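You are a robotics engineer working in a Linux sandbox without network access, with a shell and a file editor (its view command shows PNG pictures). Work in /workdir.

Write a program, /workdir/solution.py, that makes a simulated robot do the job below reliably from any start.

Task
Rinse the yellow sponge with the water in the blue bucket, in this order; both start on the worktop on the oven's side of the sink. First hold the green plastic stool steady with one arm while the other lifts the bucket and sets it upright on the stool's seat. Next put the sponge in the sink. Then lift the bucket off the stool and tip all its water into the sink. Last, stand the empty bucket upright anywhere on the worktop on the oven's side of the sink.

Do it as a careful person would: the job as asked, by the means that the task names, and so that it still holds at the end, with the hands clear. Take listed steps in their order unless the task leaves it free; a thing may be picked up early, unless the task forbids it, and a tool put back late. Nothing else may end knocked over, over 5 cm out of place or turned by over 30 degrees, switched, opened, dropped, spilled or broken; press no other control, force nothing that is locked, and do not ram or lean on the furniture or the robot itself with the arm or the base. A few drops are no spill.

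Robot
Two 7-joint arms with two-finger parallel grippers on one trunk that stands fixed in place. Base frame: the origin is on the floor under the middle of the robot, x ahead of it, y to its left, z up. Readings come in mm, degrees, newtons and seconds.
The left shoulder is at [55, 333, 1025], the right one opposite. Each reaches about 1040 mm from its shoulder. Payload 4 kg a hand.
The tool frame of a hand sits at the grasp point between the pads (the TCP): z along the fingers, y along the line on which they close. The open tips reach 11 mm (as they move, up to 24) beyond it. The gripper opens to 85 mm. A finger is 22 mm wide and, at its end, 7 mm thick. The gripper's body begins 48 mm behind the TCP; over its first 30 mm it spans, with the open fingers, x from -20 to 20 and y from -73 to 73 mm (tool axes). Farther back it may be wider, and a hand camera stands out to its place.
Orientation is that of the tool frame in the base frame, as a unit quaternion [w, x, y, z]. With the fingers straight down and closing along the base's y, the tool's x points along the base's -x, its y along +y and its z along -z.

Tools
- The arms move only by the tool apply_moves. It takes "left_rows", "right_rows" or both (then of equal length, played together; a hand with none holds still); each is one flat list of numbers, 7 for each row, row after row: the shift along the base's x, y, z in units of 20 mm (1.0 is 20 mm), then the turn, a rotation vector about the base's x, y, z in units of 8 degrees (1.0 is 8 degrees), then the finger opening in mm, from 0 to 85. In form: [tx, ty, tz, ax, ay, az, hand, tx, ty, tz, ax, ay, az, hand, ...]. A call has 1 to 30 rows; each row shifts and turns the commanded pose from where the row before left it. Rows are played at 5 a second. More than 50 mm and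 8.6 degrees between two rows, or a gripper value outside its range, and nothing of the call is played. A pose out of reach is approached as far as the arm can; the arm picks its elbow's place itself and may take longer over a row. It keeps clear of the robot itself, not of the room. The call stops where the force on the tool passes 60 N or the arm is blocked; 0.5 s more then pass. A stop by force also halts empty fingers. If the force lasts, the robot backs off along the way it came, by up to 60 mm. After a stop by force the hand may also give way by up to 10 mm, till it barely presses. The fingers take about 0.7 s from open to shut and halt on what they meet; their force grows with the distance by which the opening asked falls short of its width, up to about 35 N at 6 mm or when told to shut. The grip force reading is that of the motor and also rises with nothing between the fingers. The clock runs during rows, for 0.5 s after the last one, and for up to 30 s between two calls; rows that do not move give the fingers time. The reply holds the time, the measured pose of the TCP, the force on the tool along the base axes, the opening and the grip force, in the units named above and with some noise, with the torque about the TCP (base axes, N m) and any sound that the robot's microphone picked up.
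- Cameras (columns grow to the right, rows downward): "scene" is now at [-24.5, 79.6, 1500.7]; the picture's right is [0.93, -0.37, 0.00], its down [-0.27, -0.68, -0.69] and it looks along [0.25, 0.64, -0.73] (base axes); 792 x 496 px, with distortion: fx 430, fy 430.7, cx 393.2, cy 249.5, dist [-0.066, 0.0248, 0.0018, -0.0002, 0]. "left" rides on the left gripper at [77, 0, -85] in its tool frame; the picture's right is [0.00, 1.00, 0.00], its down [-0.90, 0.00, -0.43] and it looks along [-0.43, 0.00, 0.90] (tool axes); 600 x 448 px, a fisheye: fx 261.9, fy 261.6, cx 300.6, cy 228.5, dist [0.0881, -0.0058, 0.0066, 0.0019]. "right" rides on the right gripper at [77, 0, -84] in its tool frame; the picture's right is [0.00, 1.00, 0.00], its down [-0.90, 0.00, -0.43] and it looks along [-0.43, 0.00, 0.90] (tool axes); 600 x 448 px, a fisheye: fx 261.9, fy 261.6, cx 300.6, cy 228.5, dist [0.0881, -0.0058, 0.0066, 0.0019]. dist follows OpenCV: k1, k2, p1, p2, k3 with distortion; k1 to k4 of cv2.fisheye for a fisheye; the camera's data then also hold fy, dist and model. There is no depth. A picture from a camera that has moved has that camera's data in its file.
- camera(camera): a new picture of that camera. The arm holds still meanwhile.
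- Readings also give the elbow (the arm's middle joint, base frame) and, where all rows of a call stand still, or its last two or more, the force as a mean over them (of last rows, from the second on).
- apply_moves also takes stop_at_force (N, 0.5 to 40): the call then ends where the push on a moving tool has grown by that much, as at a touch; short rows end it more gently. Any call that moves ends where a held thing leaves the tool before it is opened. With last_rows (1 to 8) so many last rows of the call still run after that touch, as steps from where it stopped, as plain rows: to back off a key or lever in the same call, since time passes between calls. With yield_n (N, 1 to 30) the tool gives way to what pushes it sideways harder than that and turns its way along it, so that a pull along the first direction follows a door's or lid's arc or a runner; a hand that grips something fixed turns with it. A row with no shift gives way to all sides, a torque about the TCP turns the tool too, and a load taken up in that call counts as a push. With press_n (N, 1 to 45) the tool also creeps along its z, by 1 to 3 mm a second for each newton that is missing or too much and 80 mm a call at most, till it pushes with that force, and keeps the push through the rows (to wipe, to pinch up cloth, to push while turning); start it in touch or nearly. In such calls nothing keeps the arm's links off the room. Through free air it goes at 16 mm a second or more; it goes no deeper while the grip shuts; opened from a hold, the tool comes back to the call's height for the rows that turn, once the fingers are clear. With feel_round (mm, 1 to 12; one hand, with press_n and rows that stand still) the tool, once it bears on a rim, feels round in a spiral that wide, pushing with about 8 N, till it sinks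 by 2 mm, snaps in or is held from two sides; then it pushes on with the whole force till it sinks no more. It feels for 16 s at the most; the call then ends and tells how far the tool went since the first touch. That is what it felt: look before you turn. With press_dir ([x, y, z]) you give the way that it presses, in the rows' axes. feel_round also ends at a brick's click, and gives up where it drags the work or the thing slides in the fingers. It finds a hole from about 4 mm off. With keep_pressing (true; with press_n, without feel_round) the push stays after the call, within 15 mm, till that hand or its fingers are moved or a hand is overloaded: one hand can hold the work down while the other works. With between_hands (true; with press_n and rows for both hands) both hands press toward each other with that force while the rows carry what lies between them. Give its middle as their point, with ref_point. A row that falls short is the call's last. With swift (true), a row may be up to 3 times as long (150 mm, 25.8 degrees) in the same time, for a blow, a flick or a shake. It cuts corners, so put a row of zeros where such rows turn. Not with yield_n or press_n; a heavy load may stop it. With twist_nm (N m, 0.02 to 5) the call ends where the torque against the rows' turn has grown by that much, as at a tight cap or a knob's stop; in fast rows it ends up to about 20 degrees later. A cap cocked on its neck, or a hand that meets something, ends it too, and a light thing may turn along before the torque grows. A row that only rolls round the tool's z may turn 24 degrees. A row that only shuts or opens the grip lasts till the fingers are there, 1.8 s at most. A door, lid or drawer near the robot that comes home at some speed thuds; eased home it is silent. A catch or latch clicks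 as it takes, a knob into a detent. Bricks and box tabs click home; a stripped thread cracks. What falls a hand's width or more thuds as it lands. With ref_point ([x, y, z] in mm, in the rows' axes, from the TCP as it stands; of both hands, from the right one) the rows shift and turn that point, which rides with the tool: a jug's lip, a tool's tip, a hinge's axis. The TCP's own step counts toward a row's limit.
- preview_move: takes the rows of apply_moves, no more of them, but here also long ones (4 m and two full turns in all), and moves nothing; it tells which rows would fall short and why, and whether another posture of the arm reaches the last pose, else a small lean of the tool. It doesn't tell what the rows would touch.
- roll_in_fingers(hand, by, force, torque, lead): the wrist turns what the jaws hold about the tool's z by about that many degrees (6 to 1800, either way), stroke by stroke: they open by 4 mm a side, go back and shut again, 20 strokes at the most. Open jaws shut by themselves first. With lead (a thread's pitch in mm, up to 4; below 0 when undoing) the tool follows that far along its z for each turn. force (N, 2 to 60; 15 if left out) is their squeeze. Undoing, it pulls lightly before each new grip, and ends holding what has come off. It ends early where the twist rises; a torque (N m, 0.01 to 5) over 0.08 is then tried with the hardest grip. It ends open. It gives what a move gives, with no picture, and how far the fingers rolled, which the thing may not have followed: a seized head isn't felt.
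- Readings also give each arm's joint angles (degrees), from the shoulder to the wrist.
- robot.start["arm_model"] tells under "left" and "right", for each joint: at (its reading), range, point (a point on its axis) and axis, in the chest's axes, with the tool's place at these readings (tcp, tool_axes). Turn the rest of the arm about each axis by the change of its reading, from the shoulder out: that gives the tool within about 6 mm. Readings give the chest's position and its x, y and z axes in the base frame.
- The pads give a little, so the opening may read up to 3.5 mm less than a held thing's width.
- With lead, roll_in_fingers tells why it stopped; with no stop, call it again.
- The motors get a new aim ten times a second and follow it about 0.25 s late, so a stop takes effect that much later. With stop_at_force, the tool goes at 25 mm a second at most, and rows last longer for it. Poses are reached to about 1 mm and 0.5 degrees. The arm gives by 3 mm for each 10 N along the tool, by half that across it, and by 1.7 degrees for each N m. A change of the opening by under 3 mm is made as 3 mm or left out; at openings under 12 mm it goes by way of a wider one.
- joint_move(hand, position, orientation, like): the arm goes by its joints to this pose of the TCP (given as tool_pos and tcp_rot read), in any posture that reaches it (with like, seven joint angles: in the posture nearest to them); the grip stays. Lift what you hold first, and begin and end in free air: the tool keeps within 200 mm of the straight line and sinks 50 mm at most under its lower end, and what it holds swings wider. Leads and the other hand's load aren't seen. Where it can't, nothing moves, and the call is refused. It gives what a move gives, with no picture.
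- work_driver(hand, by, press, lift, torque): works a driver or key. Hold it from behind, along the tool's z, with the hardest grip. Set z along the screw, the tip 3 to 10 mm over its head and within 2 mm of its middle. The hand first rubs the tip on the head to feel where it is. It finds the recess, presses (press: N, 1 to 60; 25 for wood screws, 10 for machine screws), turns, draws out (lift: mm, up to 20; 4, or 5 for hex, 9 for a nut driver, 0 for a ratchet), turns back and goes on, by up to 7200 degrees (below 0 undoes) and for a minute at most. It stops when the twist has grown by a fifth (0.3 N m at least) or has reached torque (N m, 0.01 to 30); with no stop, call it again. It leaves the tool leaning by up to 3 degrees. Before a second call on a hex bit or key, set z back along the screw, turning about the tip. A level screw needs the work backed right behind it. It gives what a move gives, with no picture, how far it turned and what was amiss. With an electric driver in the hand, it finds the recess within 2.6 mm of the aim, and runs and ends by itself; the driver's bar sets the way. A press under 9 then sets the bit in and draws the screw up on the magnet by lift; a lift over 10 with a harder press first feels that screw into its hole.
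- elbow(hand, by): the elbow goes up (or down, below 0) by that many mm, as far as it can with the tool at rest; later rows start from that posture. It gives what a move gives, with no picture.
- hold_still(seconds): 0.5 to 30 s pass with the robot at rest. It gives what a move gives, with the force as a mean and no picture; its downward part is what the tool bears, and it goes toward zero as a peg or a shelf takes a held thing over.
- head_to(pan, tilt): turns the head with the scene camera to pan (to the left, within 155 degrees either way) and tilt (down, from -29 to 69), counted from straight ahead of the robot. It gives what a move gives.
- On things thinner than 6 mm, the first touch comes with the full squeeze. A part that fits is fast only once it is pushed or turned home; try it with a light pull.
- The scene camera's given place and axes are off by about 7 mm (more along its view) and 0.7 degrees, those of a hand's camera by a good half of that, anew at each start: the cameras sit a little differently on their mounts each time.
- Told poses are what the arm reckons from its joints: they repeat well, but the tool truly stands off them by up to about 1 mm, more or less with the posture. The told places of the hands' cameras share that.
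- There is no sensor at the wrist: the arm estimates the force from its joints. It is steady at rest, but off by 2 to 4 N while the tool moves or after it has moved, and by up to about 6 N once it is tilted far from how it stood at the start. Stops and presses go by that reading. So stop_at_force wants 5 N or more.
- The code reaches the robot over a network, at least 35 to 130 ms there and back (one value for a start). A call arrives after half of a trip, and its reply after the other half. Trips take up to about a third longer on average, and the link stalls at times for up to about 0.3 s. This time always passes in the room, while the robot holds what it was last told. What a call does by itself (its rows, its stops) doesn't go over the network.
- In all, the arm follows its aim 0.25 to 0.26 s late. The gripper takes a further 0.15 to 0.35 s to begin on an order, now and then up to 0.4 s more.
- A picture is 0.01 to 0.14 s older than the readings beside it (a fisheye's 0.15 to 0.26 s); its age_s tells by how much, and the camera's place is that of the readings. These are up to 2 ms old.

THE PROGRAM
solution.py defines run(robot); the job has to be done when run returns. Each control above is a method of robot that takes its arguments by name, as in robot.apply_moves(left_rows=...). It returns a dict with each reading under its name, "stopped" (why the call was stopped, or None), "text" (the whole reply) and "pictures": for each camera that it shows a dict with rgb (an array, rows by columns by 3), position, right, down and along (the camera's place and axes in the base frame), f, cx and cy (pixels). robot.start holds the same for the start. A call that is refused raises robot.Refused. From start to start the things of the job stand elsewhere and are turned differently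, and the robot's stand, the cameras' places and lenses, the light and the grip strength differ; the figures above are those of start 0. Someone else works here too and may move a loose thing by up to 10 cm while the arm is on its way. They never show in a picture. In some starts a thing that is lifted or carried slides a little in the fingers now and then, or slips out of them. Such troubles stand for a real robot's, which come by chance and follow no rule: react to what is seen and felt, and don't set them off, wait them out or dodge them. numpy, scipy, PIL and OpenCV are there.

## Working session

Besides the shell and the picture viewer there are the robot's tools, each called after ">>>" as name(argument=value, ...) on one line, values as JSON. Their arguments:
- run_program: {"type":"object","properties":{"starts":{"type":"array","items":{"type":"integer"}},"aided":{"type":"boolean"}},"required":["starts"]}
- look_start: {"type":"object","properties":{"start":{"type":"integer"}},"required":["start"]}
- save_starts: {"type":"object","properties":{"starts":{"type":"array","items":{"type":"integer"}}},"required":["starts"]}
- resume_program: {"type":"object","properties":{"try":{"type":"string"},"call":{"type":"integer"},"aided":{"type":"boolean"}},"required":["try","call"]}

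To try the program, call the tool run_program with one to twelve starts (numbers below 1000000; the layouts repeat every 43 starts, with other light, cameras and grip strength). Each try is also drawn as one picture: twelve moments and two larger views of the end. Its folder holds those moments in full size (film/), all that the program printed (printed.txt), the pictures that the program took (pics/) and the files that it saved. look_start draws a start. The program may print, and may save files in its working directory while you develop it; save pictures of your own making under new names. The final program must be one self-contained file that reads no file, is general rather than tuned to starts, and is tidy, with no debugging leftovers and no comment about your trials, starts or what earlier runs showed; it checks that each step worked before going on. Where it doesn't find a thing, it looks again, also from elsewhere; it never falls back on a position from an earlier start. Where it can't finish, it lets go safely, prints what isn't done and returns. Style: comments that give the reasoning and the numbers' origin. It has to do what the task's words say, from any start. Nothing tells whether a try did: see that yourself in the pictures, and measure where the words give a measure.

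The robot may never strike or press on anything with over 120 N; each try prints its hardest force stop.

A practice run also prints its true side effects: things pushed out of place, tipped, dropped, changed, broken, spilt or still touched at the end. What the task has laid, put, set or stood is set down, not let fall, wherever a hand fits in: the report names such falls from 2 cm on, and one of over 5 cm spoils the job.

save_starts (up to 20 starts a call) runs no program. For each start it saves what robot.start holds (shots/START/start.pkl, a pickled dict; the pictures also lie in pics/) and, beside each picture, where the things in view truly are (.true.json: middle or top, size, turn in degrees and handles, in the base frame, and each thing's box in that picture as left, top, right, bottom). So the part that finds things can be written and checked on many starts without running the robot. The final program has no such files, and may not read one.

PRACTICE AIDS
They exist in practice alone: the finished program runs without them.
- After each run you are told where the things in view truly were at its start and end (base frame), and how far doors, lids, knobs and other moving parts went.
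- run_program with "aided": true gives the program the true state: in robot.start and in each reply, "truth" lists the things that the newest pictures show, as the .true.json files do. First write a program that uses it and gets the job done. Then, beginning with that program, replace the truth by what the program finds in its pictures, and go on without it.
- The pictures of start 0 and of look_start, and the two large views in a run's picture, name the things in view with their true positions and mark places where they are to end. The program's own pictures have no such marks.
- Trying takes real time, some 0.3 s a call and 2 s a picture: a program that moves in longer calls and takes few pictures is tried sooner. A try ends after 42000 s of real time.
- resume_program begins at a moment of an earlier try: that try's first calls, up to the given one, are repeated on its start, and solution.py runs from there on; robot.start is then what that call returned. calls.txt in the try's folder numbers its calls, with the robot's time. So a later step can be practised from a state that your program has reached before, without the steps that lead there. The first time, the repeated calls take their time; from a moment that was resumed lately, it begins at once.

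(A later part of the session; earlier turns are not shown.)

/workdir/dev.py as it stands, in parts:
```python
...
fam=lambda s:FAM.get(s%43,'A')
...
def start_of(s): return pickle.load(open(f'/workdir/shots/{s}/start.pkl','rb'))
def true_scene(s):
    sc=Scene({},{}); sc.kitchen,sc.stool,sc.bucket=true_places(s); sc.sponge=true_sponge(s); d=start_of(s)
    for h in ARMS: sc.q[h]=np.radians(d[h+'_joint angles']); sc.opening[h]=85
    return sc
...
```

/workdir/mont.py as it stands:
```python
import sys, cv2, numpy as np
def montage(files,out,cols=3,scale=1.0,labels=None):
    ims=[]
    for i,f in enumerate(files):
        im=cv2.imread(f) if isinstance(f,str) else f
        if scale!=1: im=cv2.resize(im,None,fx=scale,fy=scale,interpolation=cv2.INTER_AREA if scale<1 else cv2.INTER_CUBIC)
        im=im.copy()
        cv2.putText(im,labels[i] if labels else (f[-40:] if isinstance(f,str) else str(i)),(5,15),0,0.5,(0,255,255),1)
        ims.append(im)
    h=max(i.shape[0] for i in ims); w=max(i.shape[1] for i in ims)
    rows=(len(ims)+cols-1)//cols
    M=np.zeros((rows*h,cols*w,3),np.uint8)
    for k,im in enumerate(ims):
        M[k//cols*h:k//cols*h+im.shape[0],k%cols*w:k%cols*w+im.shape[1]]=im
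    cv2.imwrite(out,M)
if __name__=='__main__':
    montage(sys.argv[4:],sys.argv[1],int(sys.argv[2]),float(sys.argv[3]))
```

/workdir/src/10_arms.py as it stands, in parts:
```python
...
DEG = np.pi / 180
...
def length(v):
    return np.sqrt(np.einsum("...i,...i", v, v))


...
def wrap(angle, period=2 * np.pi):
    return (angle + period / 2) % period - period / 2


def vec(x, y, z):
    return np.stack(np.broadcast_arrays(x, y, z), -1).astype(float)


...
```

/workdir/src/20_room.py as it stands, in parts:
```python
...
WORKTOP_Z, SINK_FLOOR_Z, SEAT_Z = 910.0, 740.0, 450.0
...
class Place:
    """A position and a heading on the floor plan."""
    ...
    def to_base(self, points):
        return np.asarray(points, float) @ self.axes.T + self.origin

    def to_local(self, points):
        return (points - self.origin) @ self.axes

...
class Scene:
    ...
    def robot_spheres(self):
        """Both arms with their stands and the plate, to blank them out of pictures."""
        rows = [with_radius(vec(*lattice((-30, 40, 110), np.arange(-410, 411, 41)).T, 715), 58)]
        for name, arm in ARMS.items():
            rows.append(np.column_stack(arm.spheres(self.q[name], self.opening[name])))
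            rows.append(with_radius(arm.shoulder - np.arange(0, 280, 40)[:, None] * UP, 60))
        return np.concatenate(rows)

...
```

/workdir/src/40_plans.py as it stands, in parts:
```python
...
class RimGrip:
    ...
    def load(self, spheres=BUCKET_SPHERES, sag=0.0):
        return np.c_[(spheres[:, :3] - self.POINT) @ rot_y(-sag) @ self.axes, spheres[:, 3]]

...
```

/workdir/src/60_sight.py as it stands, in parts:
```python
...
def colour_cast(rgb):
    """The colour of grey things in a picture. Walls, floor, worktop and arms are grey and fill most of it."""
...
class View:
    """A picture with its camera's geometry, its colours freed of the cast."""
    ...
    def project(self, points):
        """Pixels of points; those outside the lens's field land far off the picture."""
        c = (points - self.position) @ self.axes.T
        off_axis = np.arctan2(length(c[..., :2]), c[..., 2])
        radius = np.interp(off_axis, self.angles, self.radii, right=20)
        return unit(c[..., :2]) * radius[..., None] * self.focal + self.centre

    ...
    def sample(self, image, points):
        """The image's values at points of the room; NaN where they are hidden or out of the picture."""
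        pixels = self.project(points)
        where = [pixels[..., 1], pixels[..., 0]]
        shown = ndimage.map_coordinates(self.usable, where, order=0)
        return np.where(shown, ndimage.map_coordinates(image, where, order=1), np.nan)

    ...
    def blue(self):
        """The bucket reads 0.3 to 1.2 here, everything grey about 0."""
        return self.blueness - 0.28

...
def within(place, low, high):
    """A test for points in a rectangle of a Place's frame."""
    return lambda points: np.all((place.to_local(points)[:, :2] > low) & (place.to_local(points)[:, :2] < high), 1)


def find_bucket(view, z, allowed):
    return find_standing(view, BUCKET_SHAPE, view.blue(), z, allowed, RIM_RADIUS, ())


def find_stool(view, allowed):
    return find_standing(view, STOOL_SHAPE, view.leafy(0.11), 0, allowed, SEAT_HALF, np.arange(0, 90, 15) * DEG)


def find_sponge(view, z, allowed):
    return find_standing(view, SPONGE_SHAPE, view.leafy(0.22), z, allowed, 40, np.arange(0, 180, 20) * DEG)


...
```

```bash
cd /workdir; export OMP_NUM_THREADS=1
cat > t12.py <<'E'
from dev import *
import sys
def fmt(f,T,per=None):
    if f is None: return '   -   '
    e=f.x[:2]-T.origin[:2] if T else f.x[:2]
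    return '%4.0f %4.0f%s s%4.0f x%.2f f%3.0f'%(*e,' %3.0f'%(wrap(f.x[2]-T.yaw,per)/DEG) if per and T else '',f.seen,f.stray,f.firmness)
if __name__=='__main__':
  what=sys.argv[1]
  for s in range(int(sys.argv[2]),43,2):
    d=start_of(s); sc=true_scene(s); K=sc.kitchen; o='%2d %s'%(s,fam(s))
    for n in ('scene','left','right'):
        p=d['pictures'][n]; v=View(p,colour_cast(p['rgb']),sc.robot_spheres())
        if what=='b': o+=' | %-28s'%fmt(find_bucket(v,WORKTOP_Z,within(K,(-850,-400),(-150,350))),sc.bucket)
        if what=='t': o+=' | %-32s'%fmt(find_stool(v,lambda P:(length(P[:,:2])<1100)&(K.to_local(P)[:,1]<-250)),sc.stool,np.pi/2)
        if what=='s': o+=' | %-32s'%fmt(find_sponge(v,WORKTOP_Z,within(K,(-780,-320),(-230,320))),sc.sponge,np.pi)
    print(o,flush=True)
E
for w in b t; do (python3 t12.py $w 0 > /tmp/a0 & python3 t12.py $w 1 > /tmp/a1; wait); cat /tmp/a0 /tmp/a1 | sort -n; done
```

```text
 0 A |  -13  -11 s 165 x0.00 f 13   |    5   -5 s 115 x0.00 f 18   |    -                        
 1 B |   -3   -7 s 463 x0.00 f 68   |   -1   -8 s 219 x0.00 f 44   |    -                        
 2 C |  -15    3 s 441 x0.01 f 76   |    1  -10 s 142 x0.00 f 56   |   -5   -0 s 299 x0.00 f 65  
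 3 A |   15    6 s 309 x0.00 f 32   |  -10    5 s 221 x0.00 f 55   |    -                        
 4 C |    8    9 s 426 x0.00 f 67   |    9   32 s  42 x0.13 f  6   |   -5    3 s 200 x0.00 f 11  
 5 B |  -13  -11 s 419 x0.00 f 75   |    7    0 s 165 x0.01 f 52   |    -                        
 6 A |   -0    1 s 365 x0.00 f 32   |   -1    1 s 226 x0.01 f 79   |    -                        
 7 A |    -                         |    1    0 s 198 x0.00 f 57   |    -                        
 8 B |  -17  -11 s 784 x0.00 f104   | -407   46 s  24 x0.26 f  4   |    -                        
 9 D |    9    6 s 406 x0.00 f 72   |    5    8 s 106 x0.00 f  2   |    -                        
10 D |    3   -3 s 608 x0.00 f109   |   11   -7 s 236 x0.00 f 28   |   -1   -3 s 322 x0.00 f102  
11 A |   -3  -12 s 649 x0.00 f108   |    2    4 s 305 x0.03 f 54   |    -                        
12 A |   -1  -25 s 272 x0.01 f 24   |   -5    1 s 225 x0.00 f 39   |    -                        
13 B |   15   12 s 403 x0.00 f 62   |   -6   -4 s 282 x0.00 f 80   |    -                        
14 A |   -4  -17 s 457 x0.00 f 77   |   -2   -3 s 230 x0.00 f 34   |    -                        
15 B |   -7   20 s 470 x0.00 f 66   |    2   -6 s 361 x0.00 f 98   |    -                        
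16 D |   -3   -3 s 383 x0.00 f 74   |    1    3 s 304 x0.00 f139   |    -                        
17 A |  -15  -28 s 226 x0.00 f 14   |    6    7 s 108 x0.00 f 28   |    -                        
18 D |    2    0 s 570 x0.00 f 80   |    5   -1 s 159 x0.02 f 69   | -102 -183 s  69 x0.00 f  1  
19 A |   -2    7 s 236 x0.00 f 24   |    1   -3 s 178 x0.00 f 49   |    -                        
20 D |   -1  -27 s 377 x0.00 f 66   |  -11    5 s 214 x0.00 f 35   |   -6   -5 s 293 x0.00 f 69  
21 B |  -18  -17 s 340 x0.00 f 65   |   11   -2 s 211 x0.00 f 44   | -183 -224 s  79 x0.00 f  2  
22 A |   -3    6 s 371 x0.00 f 41   |   10   -1 s  84 x0.00 f 18   |    -                        
23 D |   11   -1 s 563 x0.00 f 82   |   16  -12 s  98 x0.15 f 34   |    0   -7 s 307 x0.00 f 74  
24 D |   -7    7 s 399 x0.00 f 66   |   -2   -4 s 298 x0.00 f 81   | -126 -188 s  90 x0.00 f  2  
25 A |   76  -70 s  84 x0.33 f  5   |   -4   -5 s 230 x0.00 f 68   |    -                        
26 A |   96 -129 s  61 x0.30 f  3   |    2   -3 s 140 x0.00 f 60   |    -                        
27 B |   -2  -14 s 408 x0.00 f 74   |   -2   -4 s 235 x0.00 f 29   |    -                        
28 C |   16    3 s 214 x0.03 f 22   |    -                         |    0   -3 s 290 x0.01 f 34  
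29 E |  -11   -3 s 562 x0.01 f 88   |    -                         |    -                        
30 C |    8   -9 s 305 x0.00 f 40   |   -0  -17 s 139 x0.00 f 30   |   -8   -2 s 201 x0.00 f 23  
31 B |    4   -8 s 353 x0.00 f 54   |    3  -10 s 277 x0.01 f 89   |    -                        
32 A |   -7  -11 s 276 x0.00 f 25   |    2   -2 s 242 x0.00 f 45   |    -                        
33 A |   -5   -3 s 292 x0.00 f 13   |    0   -4 s 202 x0.00 f 71   |    -                        
34 A |    5    2 s 460 x0.00 f 53   |   -2   -8 s  84 x0.00 f 26   |    -                        
35 D |   -6   -5 s 640 x0.00 f106   |   -5    4 s 201 x0.00 f 33   | -154 -127 s  62 x0.09 f  3  
36 A |   -8  -30 s 237 x0.00 f 10   |   -6   -4 s 227 x0.00 f 44   |    -                        
37 B |   -5   -5 s 568 x0.00 f 84   |   -1   -3 s 243 x0.00 f179   |    -                        
38 D |   -1    5 s 501 x0.00 f 84   |   16   -4 s 164 x0.10 f 18   |    3    8 s 351 x0.00 f 83  
39 A |  202   54 s  97 x0.00 f 22   |   -2   -9 s 261 x0.00 f 67   |    -                        
40 A |  -15  -20 s 216 x0.00 f 23   |    7    7 s 145 x0.02 f 34   |    -                        
41 C |   11   -7 s 506 x0.00 f 70   |    1   -6 s 188 x0.00 f 33   |   -6    1 s 265 x0.01 f 64  
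42 D |   -0    4 s 520 x0.00 f 90   |   18  -26 s  60 x0.03 f 38   |    2   -4 s 345 x0.00 f 89  
 0 A |    6   -3   1 s 633 x0.00 f186   |    2  -16   0 s 703 x0.00 f168   |    5    1  -0 s 609 x0.00 f137  
 1 B |  -11   13  -1 s 335 x0.00 f 12   |  -96   94  -9 s 338 x0.16 f 47   |  178 -1434 -12 s 227 x0.16 f  5 
 2 C |  -14    1  -0 s 532 x0.00 f106   |  -11   -2   0 s 694 x0.01 f251   |  -41   -7  -0 s 537 x0.16 f 91  
 3 A |   33    8  -1 s 706 x0.00 f257   |   -2    1   1 s 679 x0.00 f162   |   -1   -1  -0 s 636 x0.00 f145  
 4 C |   14  -11   1 s 488 x0.00 f 66   |    1    1   0 s 989 x0.00 f276   |   -5    3   1 s 618 x0.07 f160  
 5 B |   -6   -1   1 s 428 x0.00 f 85   |   -1   -1   0 s 560 x0.00 f 77   |   71 -112  -3 s 295 x0.34 f 60  
 6 A |   17    7   0 s 568 x0.00 f117   |   -4   -3   1 s 742 x0.00 f158   |    5  -10  -1 s 638 x0.00 f156  
 7 A |   18    8   0 s 720 x0.00 f269   |   -1  -10   0 s 685 x0.00 f159   |   11   -8  -0 s 636 x0.00 f145  
 8 B |  -15   -7   0 s 392 x0.00 f136   |    1   -5  -0 s 562 x0.18 f146   |  283 -1320  14 s 246 x0.28 f  9 
 9 D |   22   -4  -1 s 455 x0.00 f108   |    -                             |   -2  -18  -1 s 648 x0.00 f158  
10 D |   22   -9  -1 s 659 x0.00 f241   |   12  -11  -1 s 682 x0.00 f183   |    4  -10  -1 s 547 x0.00 f115  
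11 A |    1  -13  -1 s 610 x0.00 f173   |    2   -9  -0 s 695 x0.00 f171   |    3   -3  -0 s 798 x0.00 f185  
12 A |    1   -6   1 s 480 x0.00 f 57   |   -8  -18   0 s 409 x0.12 f100   |   18   -3   0 s 603 x0.00 f133  
13 B |   10   12   0 s 406 x0.00 f 75   |    2   -8  -0 s 381 x0.00 f 23   | -120   63   4 s 156 x0.10 f 26  
14 A |   11  -28  -0 s 505 x0.00 f 78   |    2  -11   0 s 582 x0.00 f148   |    3   -1  -1 s 638 x0.00 f145  
15 B |  -11   24   1 s 481 x0.00 f108   |   -1    9   0 s 397 x0.00 f 67   |    1    9   0 s 517 x0.00 f111  
16 D |   -3  -11   1 s 659 x0.07 f198   |   -2   -6   0 s 788 x0.00 f224   |   -8   -7   0 s 755 x0.00 f183  
17 A |   -5   -0  -1 s 616 x0.00 f190   |    7  -11  -0 s 612 x0.00 f152   |   -2    2  -0 s 531 x0.00 f125  
18 D |   -9   -2   0 s 596 x0.00 f186   |    1    3  -0 s 824 x0.00 f264   |   -5    2  -1 s 791 x0.00 f195  
19 A |    3    8  -1 s 538 x0.00 f231   |   14   -7  -0 s 877 x0.00 f190   |    0    4  -0 s 860 x0.00 f195  
20 D |   17  -51  -2 s 633 x0.01 f282   |   -5    7   0 s 951 x0.00 f183   |   -5   -2  -0 s 755 x0.00 f177  
21 B |  -14  -17   0 s 206 x0.00 f  6   |   13    1   1 s 400 x0.00 f 26   |   -5   -5  -0 s 501 x0.01 f120  
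22 A |   -6   11  -0 s 688 x0.00 f273   |    6  -13  -0 s 763 x0.00 f174   |   -8    2  -1 s 762 x0.00 f203  
23 D |   27   -1  -0 s 599 x0.00 f183   |   -2   -8   0 s 835 x0.00 f296   |    5    0   1 s 780 x0.00 f188  
24 D |   -4   -5   0 s 448 x0.00 f106   |   -1   -4  -0 s 678 x0.00 f176   |   -1   -6  -0 s 881 x0.00 f212  
25 A |    5  -21   0 s 502 x0.00 f 89   |   -3  -17  -0 s 806 x0.00 f221   |   -3   -2   0 s 713 x0.00 f157  
26 A |    0   -1   1 s 550 x0.00 f109   |    2   -8   1 s 686 x0.01 f167   |    1    1  -0 s 529 x0.00 f121  
27 B |   30   31   9 s 122 x0.00 f 11   |   -3    9  -0 s 405 x0.00 f 81   |  127  -16  36 s 185 x0.16 f 44  
28 C |    5   12  -1 s 523 x0.00 f 92   |    7    1  -1 s 730 x0.00 f206   |    0   -8  -1 s 581 x0.00 f142  
29 E |    1   -5  -0 s 527 x0.00 f 88   |   -2   -5  -0 s 600 x0.00 f144   |  -10    6  -2 s 628 x0.00 f152  
30 C |    9  -13  -1 s 438 x0.00 f 69   |    1  -21  -1 s 753 x0.00 f221   |   -6    4  -1 s 642 x0.00 f189  
31 B |    7   11  -1 s 311 x0.00 f 32   |    5   -6  -0 s 421 x0.00 f 72   |    2   -4  -0 s 592 x0.00 f130  
32 A |    1   -5  -1 s 717 x0.00 f296   |    7  -16   0 s 581 x0.00 f113   |    2    1  -0 s 666 x0.00 f149  
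33 A |   11   -1   0 s 712 x0.00 f204   |  -11   -1   0 s 716 x0.00 f171   |   -5    3   0 s 580 x0.00 f145  
34 A |   -3   -9   1 s 669 x0.00 f238   |  -19  -14   0 s 764 x0.00 f216   |   10   -3   0 s 798 x0.00 f187  
35 D |   -2  -11   1 s 405 x0.00 f119   |    3   -7  -0 s 836 x0.00 f235   |   -6  -14   0 s 819 x0.00 f182  
36 A |    5  -22  -1 s 547 x0.00 f109   |    5  -12   0 s 585 x0.00 f137   |   -2    3  -0 s 696 x0.00 f140  
37 B |  -10   -5  -0 s 203 x0.00 f  9   |  -73   75 -17 s 410 x0.00 f 98   |    5   -3  -0 s 329 x0.00 f 29  
38 D |    8    8   0 s 659 x0.00 f249   |    5   -4   1 s 977 x0.00 f220   |    7   -3  -0 s 660 x0.00 f159  
39 A |   14  -18  -0 s 516 x0.00 f102   |   -1   -7   0 s 585 x0.02 f146   |  -11    1  -0 s 622 x0.00 f160  
40 A |  -17  -12  -1 s 660 x0.00 f182   |    4    2  -1 s 757 x0.00 f172   |   -2   13  -1 s 643 x0.00 f127  
41 C |   19  -20   0 s 540 x0.00 f 97   |   -4   -1  -0 s 989 x0.00 f262   |   -4   -4   1 s 732 x0.00 f174  
42 D |   11    3  -0 s 650 x0.00 f185   |   -0   -9   0 s 631 x0.00 f153   |    5   -8   0 s 567 x0.00 f126  
```

```bash
cd /workdir; export OMP_NUM_THREADS=1; for w in s; do (python3 t12.py $w 0 > /tmp/a0 & python3 t12.py $w 1 > /tmp/a1; wait); cat /tmp/a0 /tmp/a1 | sort -n; done; P=runs/012_start3/pics; python3 mont.py v/a.png 4 0.8 $P/071* $P/075* $P/080* $P/088* $P/009* $P/093* $P/032* $P/036* 2>/dev/null || ls $P
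```

```text
 0 A |    -                             |    -                             |    -                            
 1 B |   -9   -2   3 s 207 x0.00 f 38   |    8  -74  47 s  67 x0.38 f  4   |    6    9  -8 s 174 x0.00 f 30  
 2 C |    -                             |    -                             |    1    5  -2 s 236 x0.00 f 40  
 3 A |   10    4  -0 s 142 x0.00 f 13   |    -                             |    -                            
 4 C |    -                             |    -                             |   18  -64 -11 s  82 x0.00 f  4  
 5 B |  -16  -12  -3 s 236 x0.00 f 36   |    7   -4   3 s 173 x0.00 f 33   |   16   22  -1 s 197 x0.00 f 34  
 6 A |   -3    2   5 s 205 x0.00 f 39   |    -                             |    -                            
 7 A |    -                             |    -                             |    -                            
 8 B |  -19   -7   8 s  95 x0.00 f  4   |    -                             |   -6   10  -2 s  92 x0.00 f  3  
 9 D |    -                             |    -                             |   -0  -12   2 s 187 x0.00 f 23  
10 D |    -                             |    -                             |    -                            
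11 A |   -1  -13   0 s 188 x0.00 f 31   |  -16    2  19 s  81 x0.00 f 19   |    -                            
12 A |    -                             |  -25    1 -89 s  87 x0.00 f  7   |    -                            
13 B |    -                             |   -7    1   3 s 118 x0.00 f  5   |    -                            
14 A |    -                             |    -                             |    -                            
15 B |   -3   26   5 s 129 x0.00 f  5   |   47    7 -28 s  33 x0.00 f  1   |   -0   -0  -2 s 239 x0.00 f 28  
16 D |    -                             |    -                             |  -11  -13  -0 s 268 x0.00 f 46  
17 A |    -                             |    -                             |    -                            
18 D |    -                             |  -62   53 -90 s  42 x0.00 f  0   |    -                            
19 A |   -7    7   4 s 144 x0.00 f  8   |    -                             |    -                            
20 D |   34  -81 -42 s  64 x0.00 f  6   |  -13   -3  -5 s 118 x0.00 f  8   |    -                            
21 B |    -                             |    -                             |   -6  -16   2 s 111 x0.00 f  4  
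22 A |    -                             |    -                             |    -                            
23 D |   33  -14 -61 s  96 x0.00 f 15   |   -0   -1  -1 s 248 x0.00 f 33   |    -                            
24 D |    -                             |    -                             |    -                            
25 A |    -                             |    -                             |    -                            
26 A |    -                             |    -                             |    -                            
27 B |   -7   -9  -1 s 249 x0.00 f 54   |  -10   -0  -2 s 241 x0.00 f 43   |    2   -2  -2 s 270 x0.00 f 50  
28 C |   14   -1   2 s 227 x0.00 f 36   |    -                             |    5   -2  -0 s 160 x0.00 f 21  
29 E |   -9   -4   1 s 249 x0.00 f 30   |   -7   28 -82 s  62 x0.00 f  6   |   -9    4  -0 s 263 x0.00 f 39  
30 C |    -                             |   17   -4   1 s 158 x0.00 f 24   |    -                            
31 B |   -5   -8  -1 s 228 x0.00 f 35   |    -                             |    -                            
32 A |    -                             |    -                             |    -                            
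33 A |    -                             |    -                             |    -                            
34 A |    -                             |    -                             |    -                            
35 D |    -                             |    -                             |    -                            
36 A |    -                             |    -                             |    -                            
37 B |    -                             |    -                             |    8   -5   1 s 213 x0.00 f 19  
38 D |   -0    5  -1 s 274 x0.00 f 33   |  -10   -4  -0 s 233 x0.00 f 32   |    -                            
39 A |    -                             |    -                             |    -                            
40 A |    -                             |    -                             |    -                            
41 C |    -                             |    -                             |    -                            
42 D |    -                             |    -                             |    0  -12  70 s  54 x0.00 f  1  
000_left.json
000_left.png
000_right.json
000_right.png
000_scene.json
000_scene.png
002_scene.json
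002_scene.png
004_scene.json
004_scene.png
006_scene.json
006_scene.png
009_left.json
009_left.png
012_right.json
012_right.png
016_right.json
016_right.png
019_right.json
019_right.png
021_right.json
021_right.png
024_scene.json
024_scene.png
032_left.json
032_left.png
036_left.json
036_left.png
040_left.json
040_left.png
045_left.json
045_left.png
057_left.json
057_left.png
059_scene.json
059_scene.png
066_scene.json
066_scene.png
071_left.json
071_left.png
075_left.json
075_left.png
080_left.json
080_left.png
083_left.json
083_left.png
088_left.json
088_left.png
093_left.json
093_left.png
098_left.json
098_left.png
101_left.json
101_left.png
105_left.json
105_left.png
114_left.json
114_left.png
117_left.json
117_left.png
121_left.json
121_left.png
122_scene.json
122_scene.png
125_left.json
125_left.png
126_scene.json
126_scene.png
130_left.json
130_left.png
140_left.json
140_left.png
150_left.json
150_left.png
152_scene.json
152_scene.png
```

```bash
cd /workdir; P=runs/012_start3/pics; python3 mont.py v/a.png 4 0.8 $P/071*png $P/075*png $P/080*png $P/083*png $P/009*png $P/093*png $P/032*png $P/036*png $P/040*png $P/045*png $P/114*png $P/130*png $P/012*png $P/016*png $P/019*png $P/021*png
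```

```text
(no output)
```

View /workdir/v/a.png

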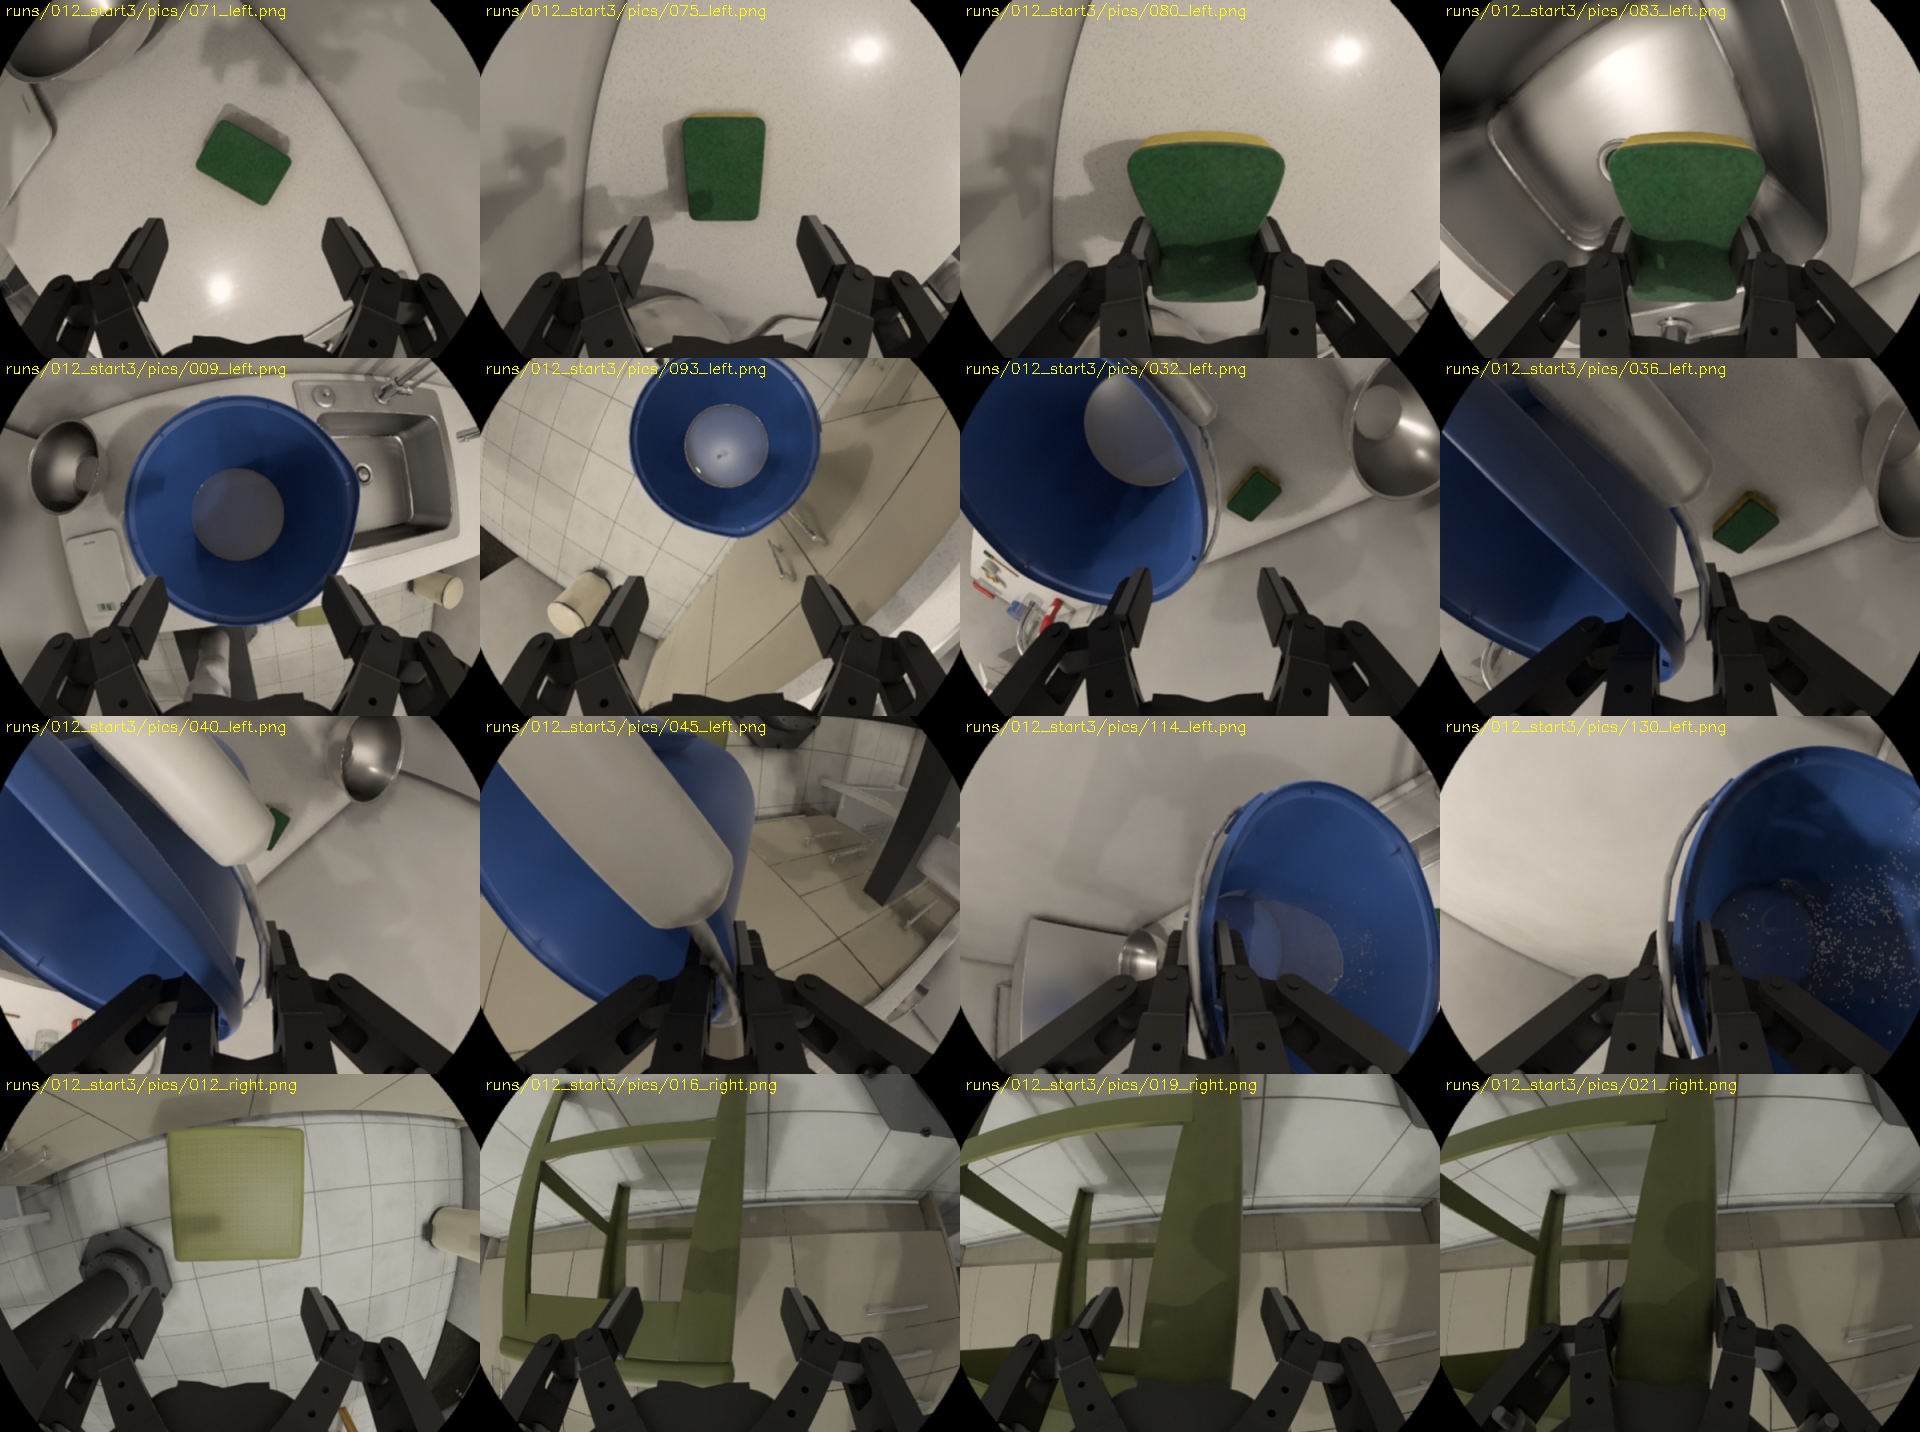

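```bash
cd /workdir; export OMP_NUM_THREADS=1; cat runs/012_start3/printed.txt | cut -c1-250 | head -60; cat runs/012_start3/pics/009_left.json; ls runs/013_start6/pics runs/013_start26/pics | grep png | tr '\n' ' '; head -5 runs/012_start3/calls.txt | cut -c1-200
```

```text
hold right False 36.080657958984375 33.255552367047116
  28.4 before stool F [0.0, 1.5, 0.4] T [-0.56, -0.05, 0.08] w 85.1 q [26, 108, 0, 80, -130, 52, 7] | b [208.0, 747.0, 1042.0] yaw -84.0 tilt 0 st [579.0, 255.0] -9.0 sp [110.0, 963.0, 926.0] 
True
  33.6 at stool F [-1.1, 0.1, -0.5] T [-0.23, -0.2, -0.14] w 85.1 q [33, 119, -4, 53, -125, 40, -6] | b [208.0, 747.0, 1042.0] yaw -84.0 tilt 0 st [579.0, 255.0] -9.0 sp [110.0, 963.0, 926.0] 
  36.0 holding F [-2.9, 2.3, -0.9] T [-0.11, 0.82, 0.02] w 51.5 q [32, 119, -4, 52, -121, 40, -10] | b [208.0, 747.0, 1042.0] yaw -84.0 tilt 0 st [581.0, 251.0] -10.0 sp [110.0, 963.0, 926.0] 
  54.4 over rim F [1.0, -2.0, -1.1] T [0.43, -0.05, 0.18] w 60.5 q [-68, 26, 59, 52, 136, -108, 52] | b [208.0, 747.0, 1042.0] yaw -84.0 tilt 0 st [582.0, 250.0] -10.0 sp [110.0, 963.0, 926.0] 
True
  60.6 pinched F [0.8, 0.9, -1.3] T [0.1, -0.51, 0.38] w 19.6 q [-59, 24, 60, 72, 140, -93, 58] | b [211.0, 745.0, 1042.0] yaw -84.0 tilt 0 st [582.0, 250.0] -10.0 sp [110.0, 963.0, 926.0] 
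True [ 11.  23. 106.  69. 165. -88.  36.]
  65.9 lifted F [-0.2, -3.4, -13.2] T [1.0, 0.19, -0.13] w 20.5 q [10, 24, 108, 68, 163, -89, 38] | b [265.0, 707.0, 1114.0] yaw -90.0 tilt 35 st [582.0, 250.0] -10.0 sp [110.0, 963.0, 926.0] 
  76.5 above F [0.9, -1.2, -10.2] T [0.34, 0.09, -0.08] w 9.2 q [27, 68, 39, 48, 161, -96, -87] | b [620.0, 266.0, 640.0] yaw -58.0 tilt 41 st [583.0, 250.0] -11.0 
  79.5 down 3 False F [-4.1, -2.1, 26.7] T [0.27, 0.63, 0.0] w 9.2 q [28, 71, 42, 47, 158, -96, -86] | b [621.0, 264.0, 618.0] yaw -58.0 tilt 41 st [583.0, 250.0] -11.0 
  82.8 down 2 False F [-1.4, -1.3, 4.5] T [0.23, -0.16, -0.08] w 11.5 q [40, 63, 49, 74, 153, -74, -82] | b [613.0, 263.0, 617.0] yaw -52.0 tilt 32 st [583.0, 250.0] -11.0 
  88.0 down 1 True F [2.1, 3.1, 22.4] T [-0.26, -0.65, 0.39] w 13.6 q [52, 56, 38, 120, 134, -17, -76] | b [583.0, 264.0, 585.0] yaw -46.0 tilt 1 st [583.0, 248.0] -11.0 
  90.3 open F [-1.1, -2.3, 0.0] T [0.33, -0.26, 0.06] w 60.5 q [52, 59, 38, 118, 134, -19, -76] | b [582.0, 266.0, 582.0] yaw -45.0 tilt 0 st [582.0, 247.0] -11.0 
True [578.84829915 255.04839365   0.        ] [ 62.  49.  52. 120. 143. -30. -80.]
  92.4 left it F [1.3, -3.4, 0.3] T [0.37, -0.06, 0.18] w 60.5 q [62, 50, 53, 120, 142, -31, -79] | b [582.0, 266.0, 582.0] yaw -45.0 tilt 0 st [582.0, 247.0] -11.0 
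  94.3 holder F [0.1, -1.9, 0.1] T [-0.02, 1.87, 0.45] w 49.7 q [32, 119, -4, 51, -117, 40, -15] | b [583.0, 266.0, 582.0] yaw -45.0 tilt 0 st [583.0, 247.0] -11.0 
True
  98.5 let go F [0.5, 0.5, 0.7] T [-0.47, 0.21, -0.07] w 84.9 q [25, 108, -1, 80, -130, 51, 8] | b [583.0, 266.0, 582.0] yaw -45.0 tilt 0 st [583.0, 247.0] -11.0 sp [110.0, 963.0, 926.0] 
sponge left 36.23858052032557 0
 132.2 over sponge F [0.6, -1.1, 0.8] T [0.15, 0.14, 0.02] w 80.5 q [-86, 50, 0, 32, 0, 98, 63] | b [583.0, 266.0, 582.0] yaw -45.0 tilt 0 st [583.0, 247.0] -11.0 sp [110.0, 963.0, 926.0] 
True
 138.6 gripped F [1.5, -2.6, 2.0] T [0.35, 0.21, 0.06] w 47.1 q [-86, 50, 0, 48, 0, 81, 63] | b [583.0, 266.0, 582.0] yaw -45.0 tilt 0 st [583.0, 247.0] -11.0 sp [111.0, 963.0, 926.0] 
7.4
True
 140.2 lifted F [0.4, -2.3, -0.3] T [0.59, 0.1, -0.04] w 46.7 q [-86, 50, 0, 38, 0, 93, 63] | b [583.0, 266.0, 582.0] yaw -45.0 tilt 0 st [583.0, 247.0] -11.0 sp [110.0, 962.0, 988.0] 
 146.1 over sink F [-0.2, -0.8, -0.1] T [0.2, 0.03, 0.21] w 46.7 q [-44, 59, 2, 22, 0, 96, 160] | b [583.0, 266.0, 582.0] yaw -45.0 tilt 0 st [583.0, 247.0] -11.0 sp [554.0, 809.0, 968.0] 
True
 155.4 in sink F [0.7, -1.1, 1.7] T [0.41, 0.06, 0.11] w 46.7 q [-43, 66, 2, 47, -1, 64, 160] | b [583.0, 266.0, 582.0] yaw -45.0 tilt 0 st [583.0, 247.0] -11.0 sp [555.0, 813.0, 757.0] 
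True
 160.9 out F [1.1, -2.8, -0.4] T [0.38, 0.08, 0.03] w 80.0 q [-44, 58, 1, 23, 0, 95, 160] | b [583.0, 266.0, 582.0] yaw -45.0 tilt 0 st [583.0, 247.0] -11.0 sp [555.0, 813.0, 756.0] 
pour left 24.245658554928497 [np.float64(40.0), np.float64(40.0), np.float64(40.0)] 45.0
 195.4 over rim F [-0.7, -3.0, -1.8] T [0.54, -0.42, -0.13] w 60.0 q [62, 57, 36, 109, 16, 42, -139] | b [583.0, 266.0, 582.0] yaw -45.0 tilt 0 st [583.0, 247.0] -11.0 sp [555.0, 813.0, 756.0] 
True
 201.3 pinched F [-0.1, -1.8, 1.9] T [0.36, -0.21, -0.07] w 24.4 q [59, 68, 32, 105, 14, 36, -142] | b [586.0, 260.0, 582.0] yaw -48.0 tilt 0 st [583.0, 247.0] -11.0 sp [555.0, 813.0, 756.0] 
True [  31.   72.   18.   47.   19.   96. -101.]
 206.4 lifted F [-0.3, -2.5, -13.1] T [0.4, -0.06, -0.12] w 19.6 q [34, 72, 24, 48, 15, 95, -98] | b [627.0, 279.0, 638.0] yaw -56.0 tilt 42 st [583.0, 247.0] -11.0 sp [555.0, 813.0, 756.0] 
 215.9 at sink F [-0.3, -3.4, -12.6] T [1.01, -0.48, -0.31] w 10.3 q [57, -18, 84, 85, 65, 80, -41] | b [265.0, 827.0, 1086.0] yaw -62.0 tilt 40 st [583.0, 247.0] -11.0 sp [555.0, 813.0, 756.0] 
 218.5 tilt 48 True F [-1.6, -3.9, -11.6] T [-0.13, -0.71, -0.29] w 10.3 q [98, -25, 112, 75, 80, 95, -37] | b [281.0, 850.0, 1093.0] yaw -73.0 tilt 57 st [583.0, 247.0] -11.0 sp [555.0, 813.0, 756.0] 
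 221.1    later F [0.4, -5.3, -10.7] T [0.2, -0.58, -0.12] w 10.3 q [98, -25, 112, 75, 81, 96, -37] | b [280.0, 851.0, 1093.0] yaw -73.0 tilt 57 st [583.0, 247.0] -11.0 sp [555.0, 813.0, 756.0] 
 223.1 tilt 64 True F [-1.3, -3.1, -12.2] T [0.21, -0.68, -0.33] w 13.1 q [118, -32, 129, 68, 91, 102, -29] | b [319.0, 876.0, 1092.0] yaw -74.0 tilt 60 st [583.0, 247.0] -11.0 sp [555.0, 813.0, 756.0] 
 225.7    later F [-1.7, -2.5, -12.2] T [0.13, -0.78, -0.49] w 13.1 q [118, -32, 129, 68, 91, 102, -29] | b [320.0, 876.0, 1092.0] yaw -74.0 tilt 60 st [583.0, 247.0] -11.0 sp [555.0, 813.0, 756.0] 
 227.9 tilt 78 True F [-2.2, -2.7, -11.2] T [0.07, -1.04, -0.44] w 14.7 q [129, -38, 138, 66, 98, 106, -23] | b [327.0, 876.0, 1092.0] yaw -83.0 tilt 69 st [583.0, 247.0] -11.0 sp [555.0, 813.0, 756.0] 
 230.5    later F [-1.8, -2.1, -11.1] T [0.05, -1.05, -0.47] w 14.7 q [129, -38, 138, 66, 99, 106, -24] | b [326.0, 878.0, 1092.0] yaw -83.0 tilt 69 st [583.0, 247.0] -11.0 sp [555.0, 813.0, 756.0] 
 232.1 tilt 92 True F [-1.1, -3.7, -7.7] T [0.01, -0.85, -0.48] w 14.7 q [141, -48, 147, 58, 107, 110, -15] | b [358.0, 871.0, 1093.0] yaw -100.0 tilt 83 st [583.0, 247.0] -11.0 sp [555.0, 813.0, 756.0] 
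 234.7    later F [-1.4, -3.3, -3.7] T [0.15, -0.62, -0.56] w 14.7 q [142, -48, 148, 58, 107, 110, -15] | b [355.0, 872.0, 1095.0] yaw -101.0 tilt 84 st [583.0, 247.0] -11.0 sp [555.0, 813.0, 756.0] 
REFUSED it found no way there; nothing moved [142. -48. 148.  58. 107. 110. -15.] [157. -68. 159.  23. 116. 107.   8.]
 239.2 tilt 106 True F [-2.5, -3.7, -3.9] T [0.14, -0.63, -0.5] w 14.7 q [157, -69, 155, 22, 119, 108, 9] | b [445.0, 853.0, 1098.0] yaw -118.0 tilt 97 st [583.0, 247.0] -11.0 
 241.8    later F [-2.8, -3.6, -3.7] T [0.14, -0.66, -0.54] w 14.7 q [157, -69, 155, 22, 119, 108, 9] | b [444.0, 853.0, 1099.0] yaw -118.0 tilt 97 st [583.0, 247.0] -11.0 
True
 252.9 back F [1.6, -4.3, -5.4] T [0.76, 0.0, -0.01] w 9.9 q [57, -18, 84, 85, 65, 80, -41] | b [266.0, 837.0, 1085.0] yaw -62.0 tilt 41 st [583.0, 247.0] -11.0 
 255.3 above F [-0.5, -4.4, -5.2] T [0.67, -0.23, -0.33] w 9.9 q [55, -12, 92, 83, 56, 72, -33] | b [273.0, 843.0, 1097.0] yaw -65.0 tilt 41 st [583.0, 247.0] -11.0 
 258.3 down 3 False F [-2.3, -3.5, 36.3] T [0.48, 0.0, -0.15] w 9.9 q [55, -11, 92, 88, 58, 68, -38] | b [275.0, 844.0, 1077.0] yaw -64.0 tilt 42 st [583.0, 247.0] -11.0 
 261.1 down 2 False F [-0.5, -1.6, -3.6] T [0.31, -0.12, -0.23] w 12.0 q [39, -14, 80, 91, 56, 63, -37] | b [265.0, 854.0, 1083.0] yaw -65.0 tilt 38 st [583.0, 247.0] -11.0 
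 266.6 down 1 True F [-2.3, -1.4, 12.4] T [-0.16, -0.79, 0.03] w 16.1 q [18, -42, 70, 102, 56, 51, -37] | b [240.0, 854.0, 1059.0] yaw -53.0 tilt 11 st [583.0, 247.0] -11.0 
 269.6 open F [0.1, -2.4, -1.1] T [0.48, -0.25, 0.03] w 60.5 q [18, -42, 70, 101, 55, 52, -36] | b [232.0, 866.0, 1042.0] yaw -33.0 tilt 0 st [583.0, 247.0] -11.0 
True [227.60063874 829.20290762   0.        ] [  3. -13.  87.  89.  -1.  48.  11.]
 271.4 left it F [1.3, -2.2, -2.9] T [0.58, -0.34, 0.07] w 60.5 q [19, -38, 66, 92, 52, 61, -29] | b [232.0, 866.0, 1042.0] yaw -33.0 tilt 0 st [583.0, 247.0] -11.0 
{"position": [198.1, 742.9, 1415.7], "right": [0.9854, -0.1662, 0.0381], "down": [-0.1693, -0.9803, 0.1021], "along": [0.0203, -0.107, -0.994], "f": 261.9, "cx": 300.6, "cy": 228.5, "fy": 261.6, "dist": [0.0881, -0.0058, 0.0066, 0.0019], "model": "fisheye", "age_s": 0.219}000_left.png 000_right.png 000_scene.png 002_scene.png 004_scene.png 012_left.png 019_left.png 026_left.png 032_left.png 039_left.png 046_left.png 052_left.png 059_left.png 065_left.png 071_left.png 078_left.png 084_left.png 091_left.png 097_left.png 103_left.png 112_left.png 118_left.png 124_left.png 000_left.png 000_right.png 000_scene.png 002_scene.png 004_scene.png 013_left.png 020_left.png 027_left.png 034_left.png 041_left.png 048_left.png 059_left.png 066_left.png 072_left.png 081_left.png 088_left.png 094_left.png 107_left.png 113_left.png 119_left.png 1 1.6 s head_to
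2 1.7 s camera
3 3.9 s head_to
4 4.0 s camera
5 5.6 s head_to
```

```bash
cd /workdir; export OMP_NUM_THREADS=1; cat >> dev.py <<'E'
def load_pic(f):
    p=json.load(open(f[:-4]+'.json')); p['rgb']=cv2.imread(f)[:,:,::-1].copy(); return p
def run_view(f,spheres=None):
    p=load_pic(f); first=load_pic(f[:f.rindex('/')]+'/000'+f[f.rindex('_'):])
    return View(p,colour_cast(first['rgb']),np.array([[0,0,-5000.,1]]) if spheres is None else spheres)
E
cat > t13.py <<'E'
from dev import *
from mont import montage
ims=[]
for f,c,yaw,z in (('runs/012_start3/pics/009_left.png',(208,747),-84,910),('runs/012_start3/pics/093_left.png',(583,266),-45,450),('runs/012_start3/pics/032_left.png',(208,747),-84,910),('runs/012_start3/pics/098_left.png',(583,266),-45,450),('runs/012_start3/pics/057_left.png',(582,266),-45,450)):
    v=run_view(f); fit=find_bucket(v,z,lambda P:length(P[:,:2]-c)<300); print(f,fit.x-c,fit[1:],v.position-[*c,z+265])
    a=np.arange(-180,180,6)*DEG; r=np.arange(110,175,.5)
    P=Place(*c,(yaw-90)*DEG).to_base(vec(r*np.cos(a)[:,None],r*np.sin(a)[:,None],z+258))
    b=v.sample(v.blue(),P); print(np.array([r[np.flatnonzero(x>0)[-1]] if (x>0).any() else 0 for x in b]))
    a=np.arange(-180,180,.25)*DEG; r=np.arange(175,110,-.35)
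    P=Place(*c,(yaw-90)*DEG).to_base(vec(r[:,None]*np.cos(a),r[:,None]*np.sin(a),z+258)); px=v.project(P).astype(np.float32)
    ims.append(cv2.remap(cv2.imread(f),px[...,0],px[...,1],cv2.INTER_LINEAR))
montage(ims,'v/a.png',1)
E
python3 t13.py
```

```text
runs/012_start3/pics/009_left.png [ 0. 10.] (np.float64(193.44691854087142), 0.20714285714285716, np.float64(43.737509904859046)) [-10.  -4. 241.]
[162. 162. 158. 156. 154. 154. 154. 154. 153. 153. 153. 152. 152. 152. 152. 152. 150. 150. 150. 149. 148. 148. 148. 147. 146. 146. 145. 144. 145. 144. 144. 143. 142.
 134. 126. 134. 142. 142. 141. 142. 141. 144. 144. 143. 142. 144. 144. 144. 143. 144. 144. 142. 141. 146. 146. 150. 150. 150. 154. 158.]
runs/012_start3/pics/093_left.png [-5.  3.] (np.float64(233.07048684514427), 0.005545286506469501, np.float64(80.49712147246198)) [  6.  15. 312.]
[146. 146. 144. 142. 140. 140. 140. 142. 142. 143. 144. 145. 146. 146. 148. 149. 150. 150. 150. 151. 152. 152. 152. 150. 142. 136. 131. 129. 128. 130. 133. 138. 145.
 150. 150. 148. 147. 146. 146. 144. 144. 142. 142. 141. 142. 141. 138. 138. 136. 136. 136. 135. 136. 134. 135. 136. 136. 136. 140. 144.]
runs/012_start3/pics/032_left.png [-2. -0.] (np.float64(177.1815457320446), 0.05432937181663837, np.float64(25.149084215367175)) [-179.    7.  111.]
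[169. 166. 162. 160. 158. 156. 156. 156. 153. 142. 126. 114.   0.   0. 144. 143. 142. 141. 140. 140. 140. 140. 140. 140. 140. 141. 142. 142. 143. 144. 144. 145. 138.
 132. 129. 128. 128. 123. 120. 114. 112. 110. 111. 112. 113. 116. 116. 117. 120. 125. 132. 142. 156. 164. 164. 162. 162. 164. 167. 170.]
runs/012_start3/pics/098_left.png [27.  9.] (np.float64(230.2848279225894), 0.22041420118343194, np.float64(19.981279112739486)) [-158.    3.  167.]
[174. 170. 166. 161. 159. 156. 154. 152. 150. 148. 146. 144. 143. 142. 144. 142. 140. 138. 138. 137. 138. 137. 137. 137. 138. 138. 138. 139. 126. 114.   0.   0.   0.
   0.   0.   0. 114. 116.   0.   0.   0.   0.   0.   0.   0. 168. 170. 172. 172. 173. 174. 174. 174. 174. 174. 174. 174. 174. 174. 174.]
runs/012_start3/pics/057_left.png [-0.  1.] (np.float64(141.6474377434486), 0.03858520900321544, np.float64(19.2427986797309)) [-152. -111.  111.]
[173. 170. 164. 164. 162. 159. 158. 158. 147. 128. 114.   0.   0. 146. 144. 144. 142. 141. 140. 140. 140. 140. 139. 140. 140. 140. 142. 142. 143. 144. 144. 144. 145.
 143. 140. 138. 138. 132. 126. 124. 122. 120. 121. 122. 123. 122. 124. 126. 130. 137. 146. 160. 164. 164. 164. 164. 165. 166. 170. 172.]
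```

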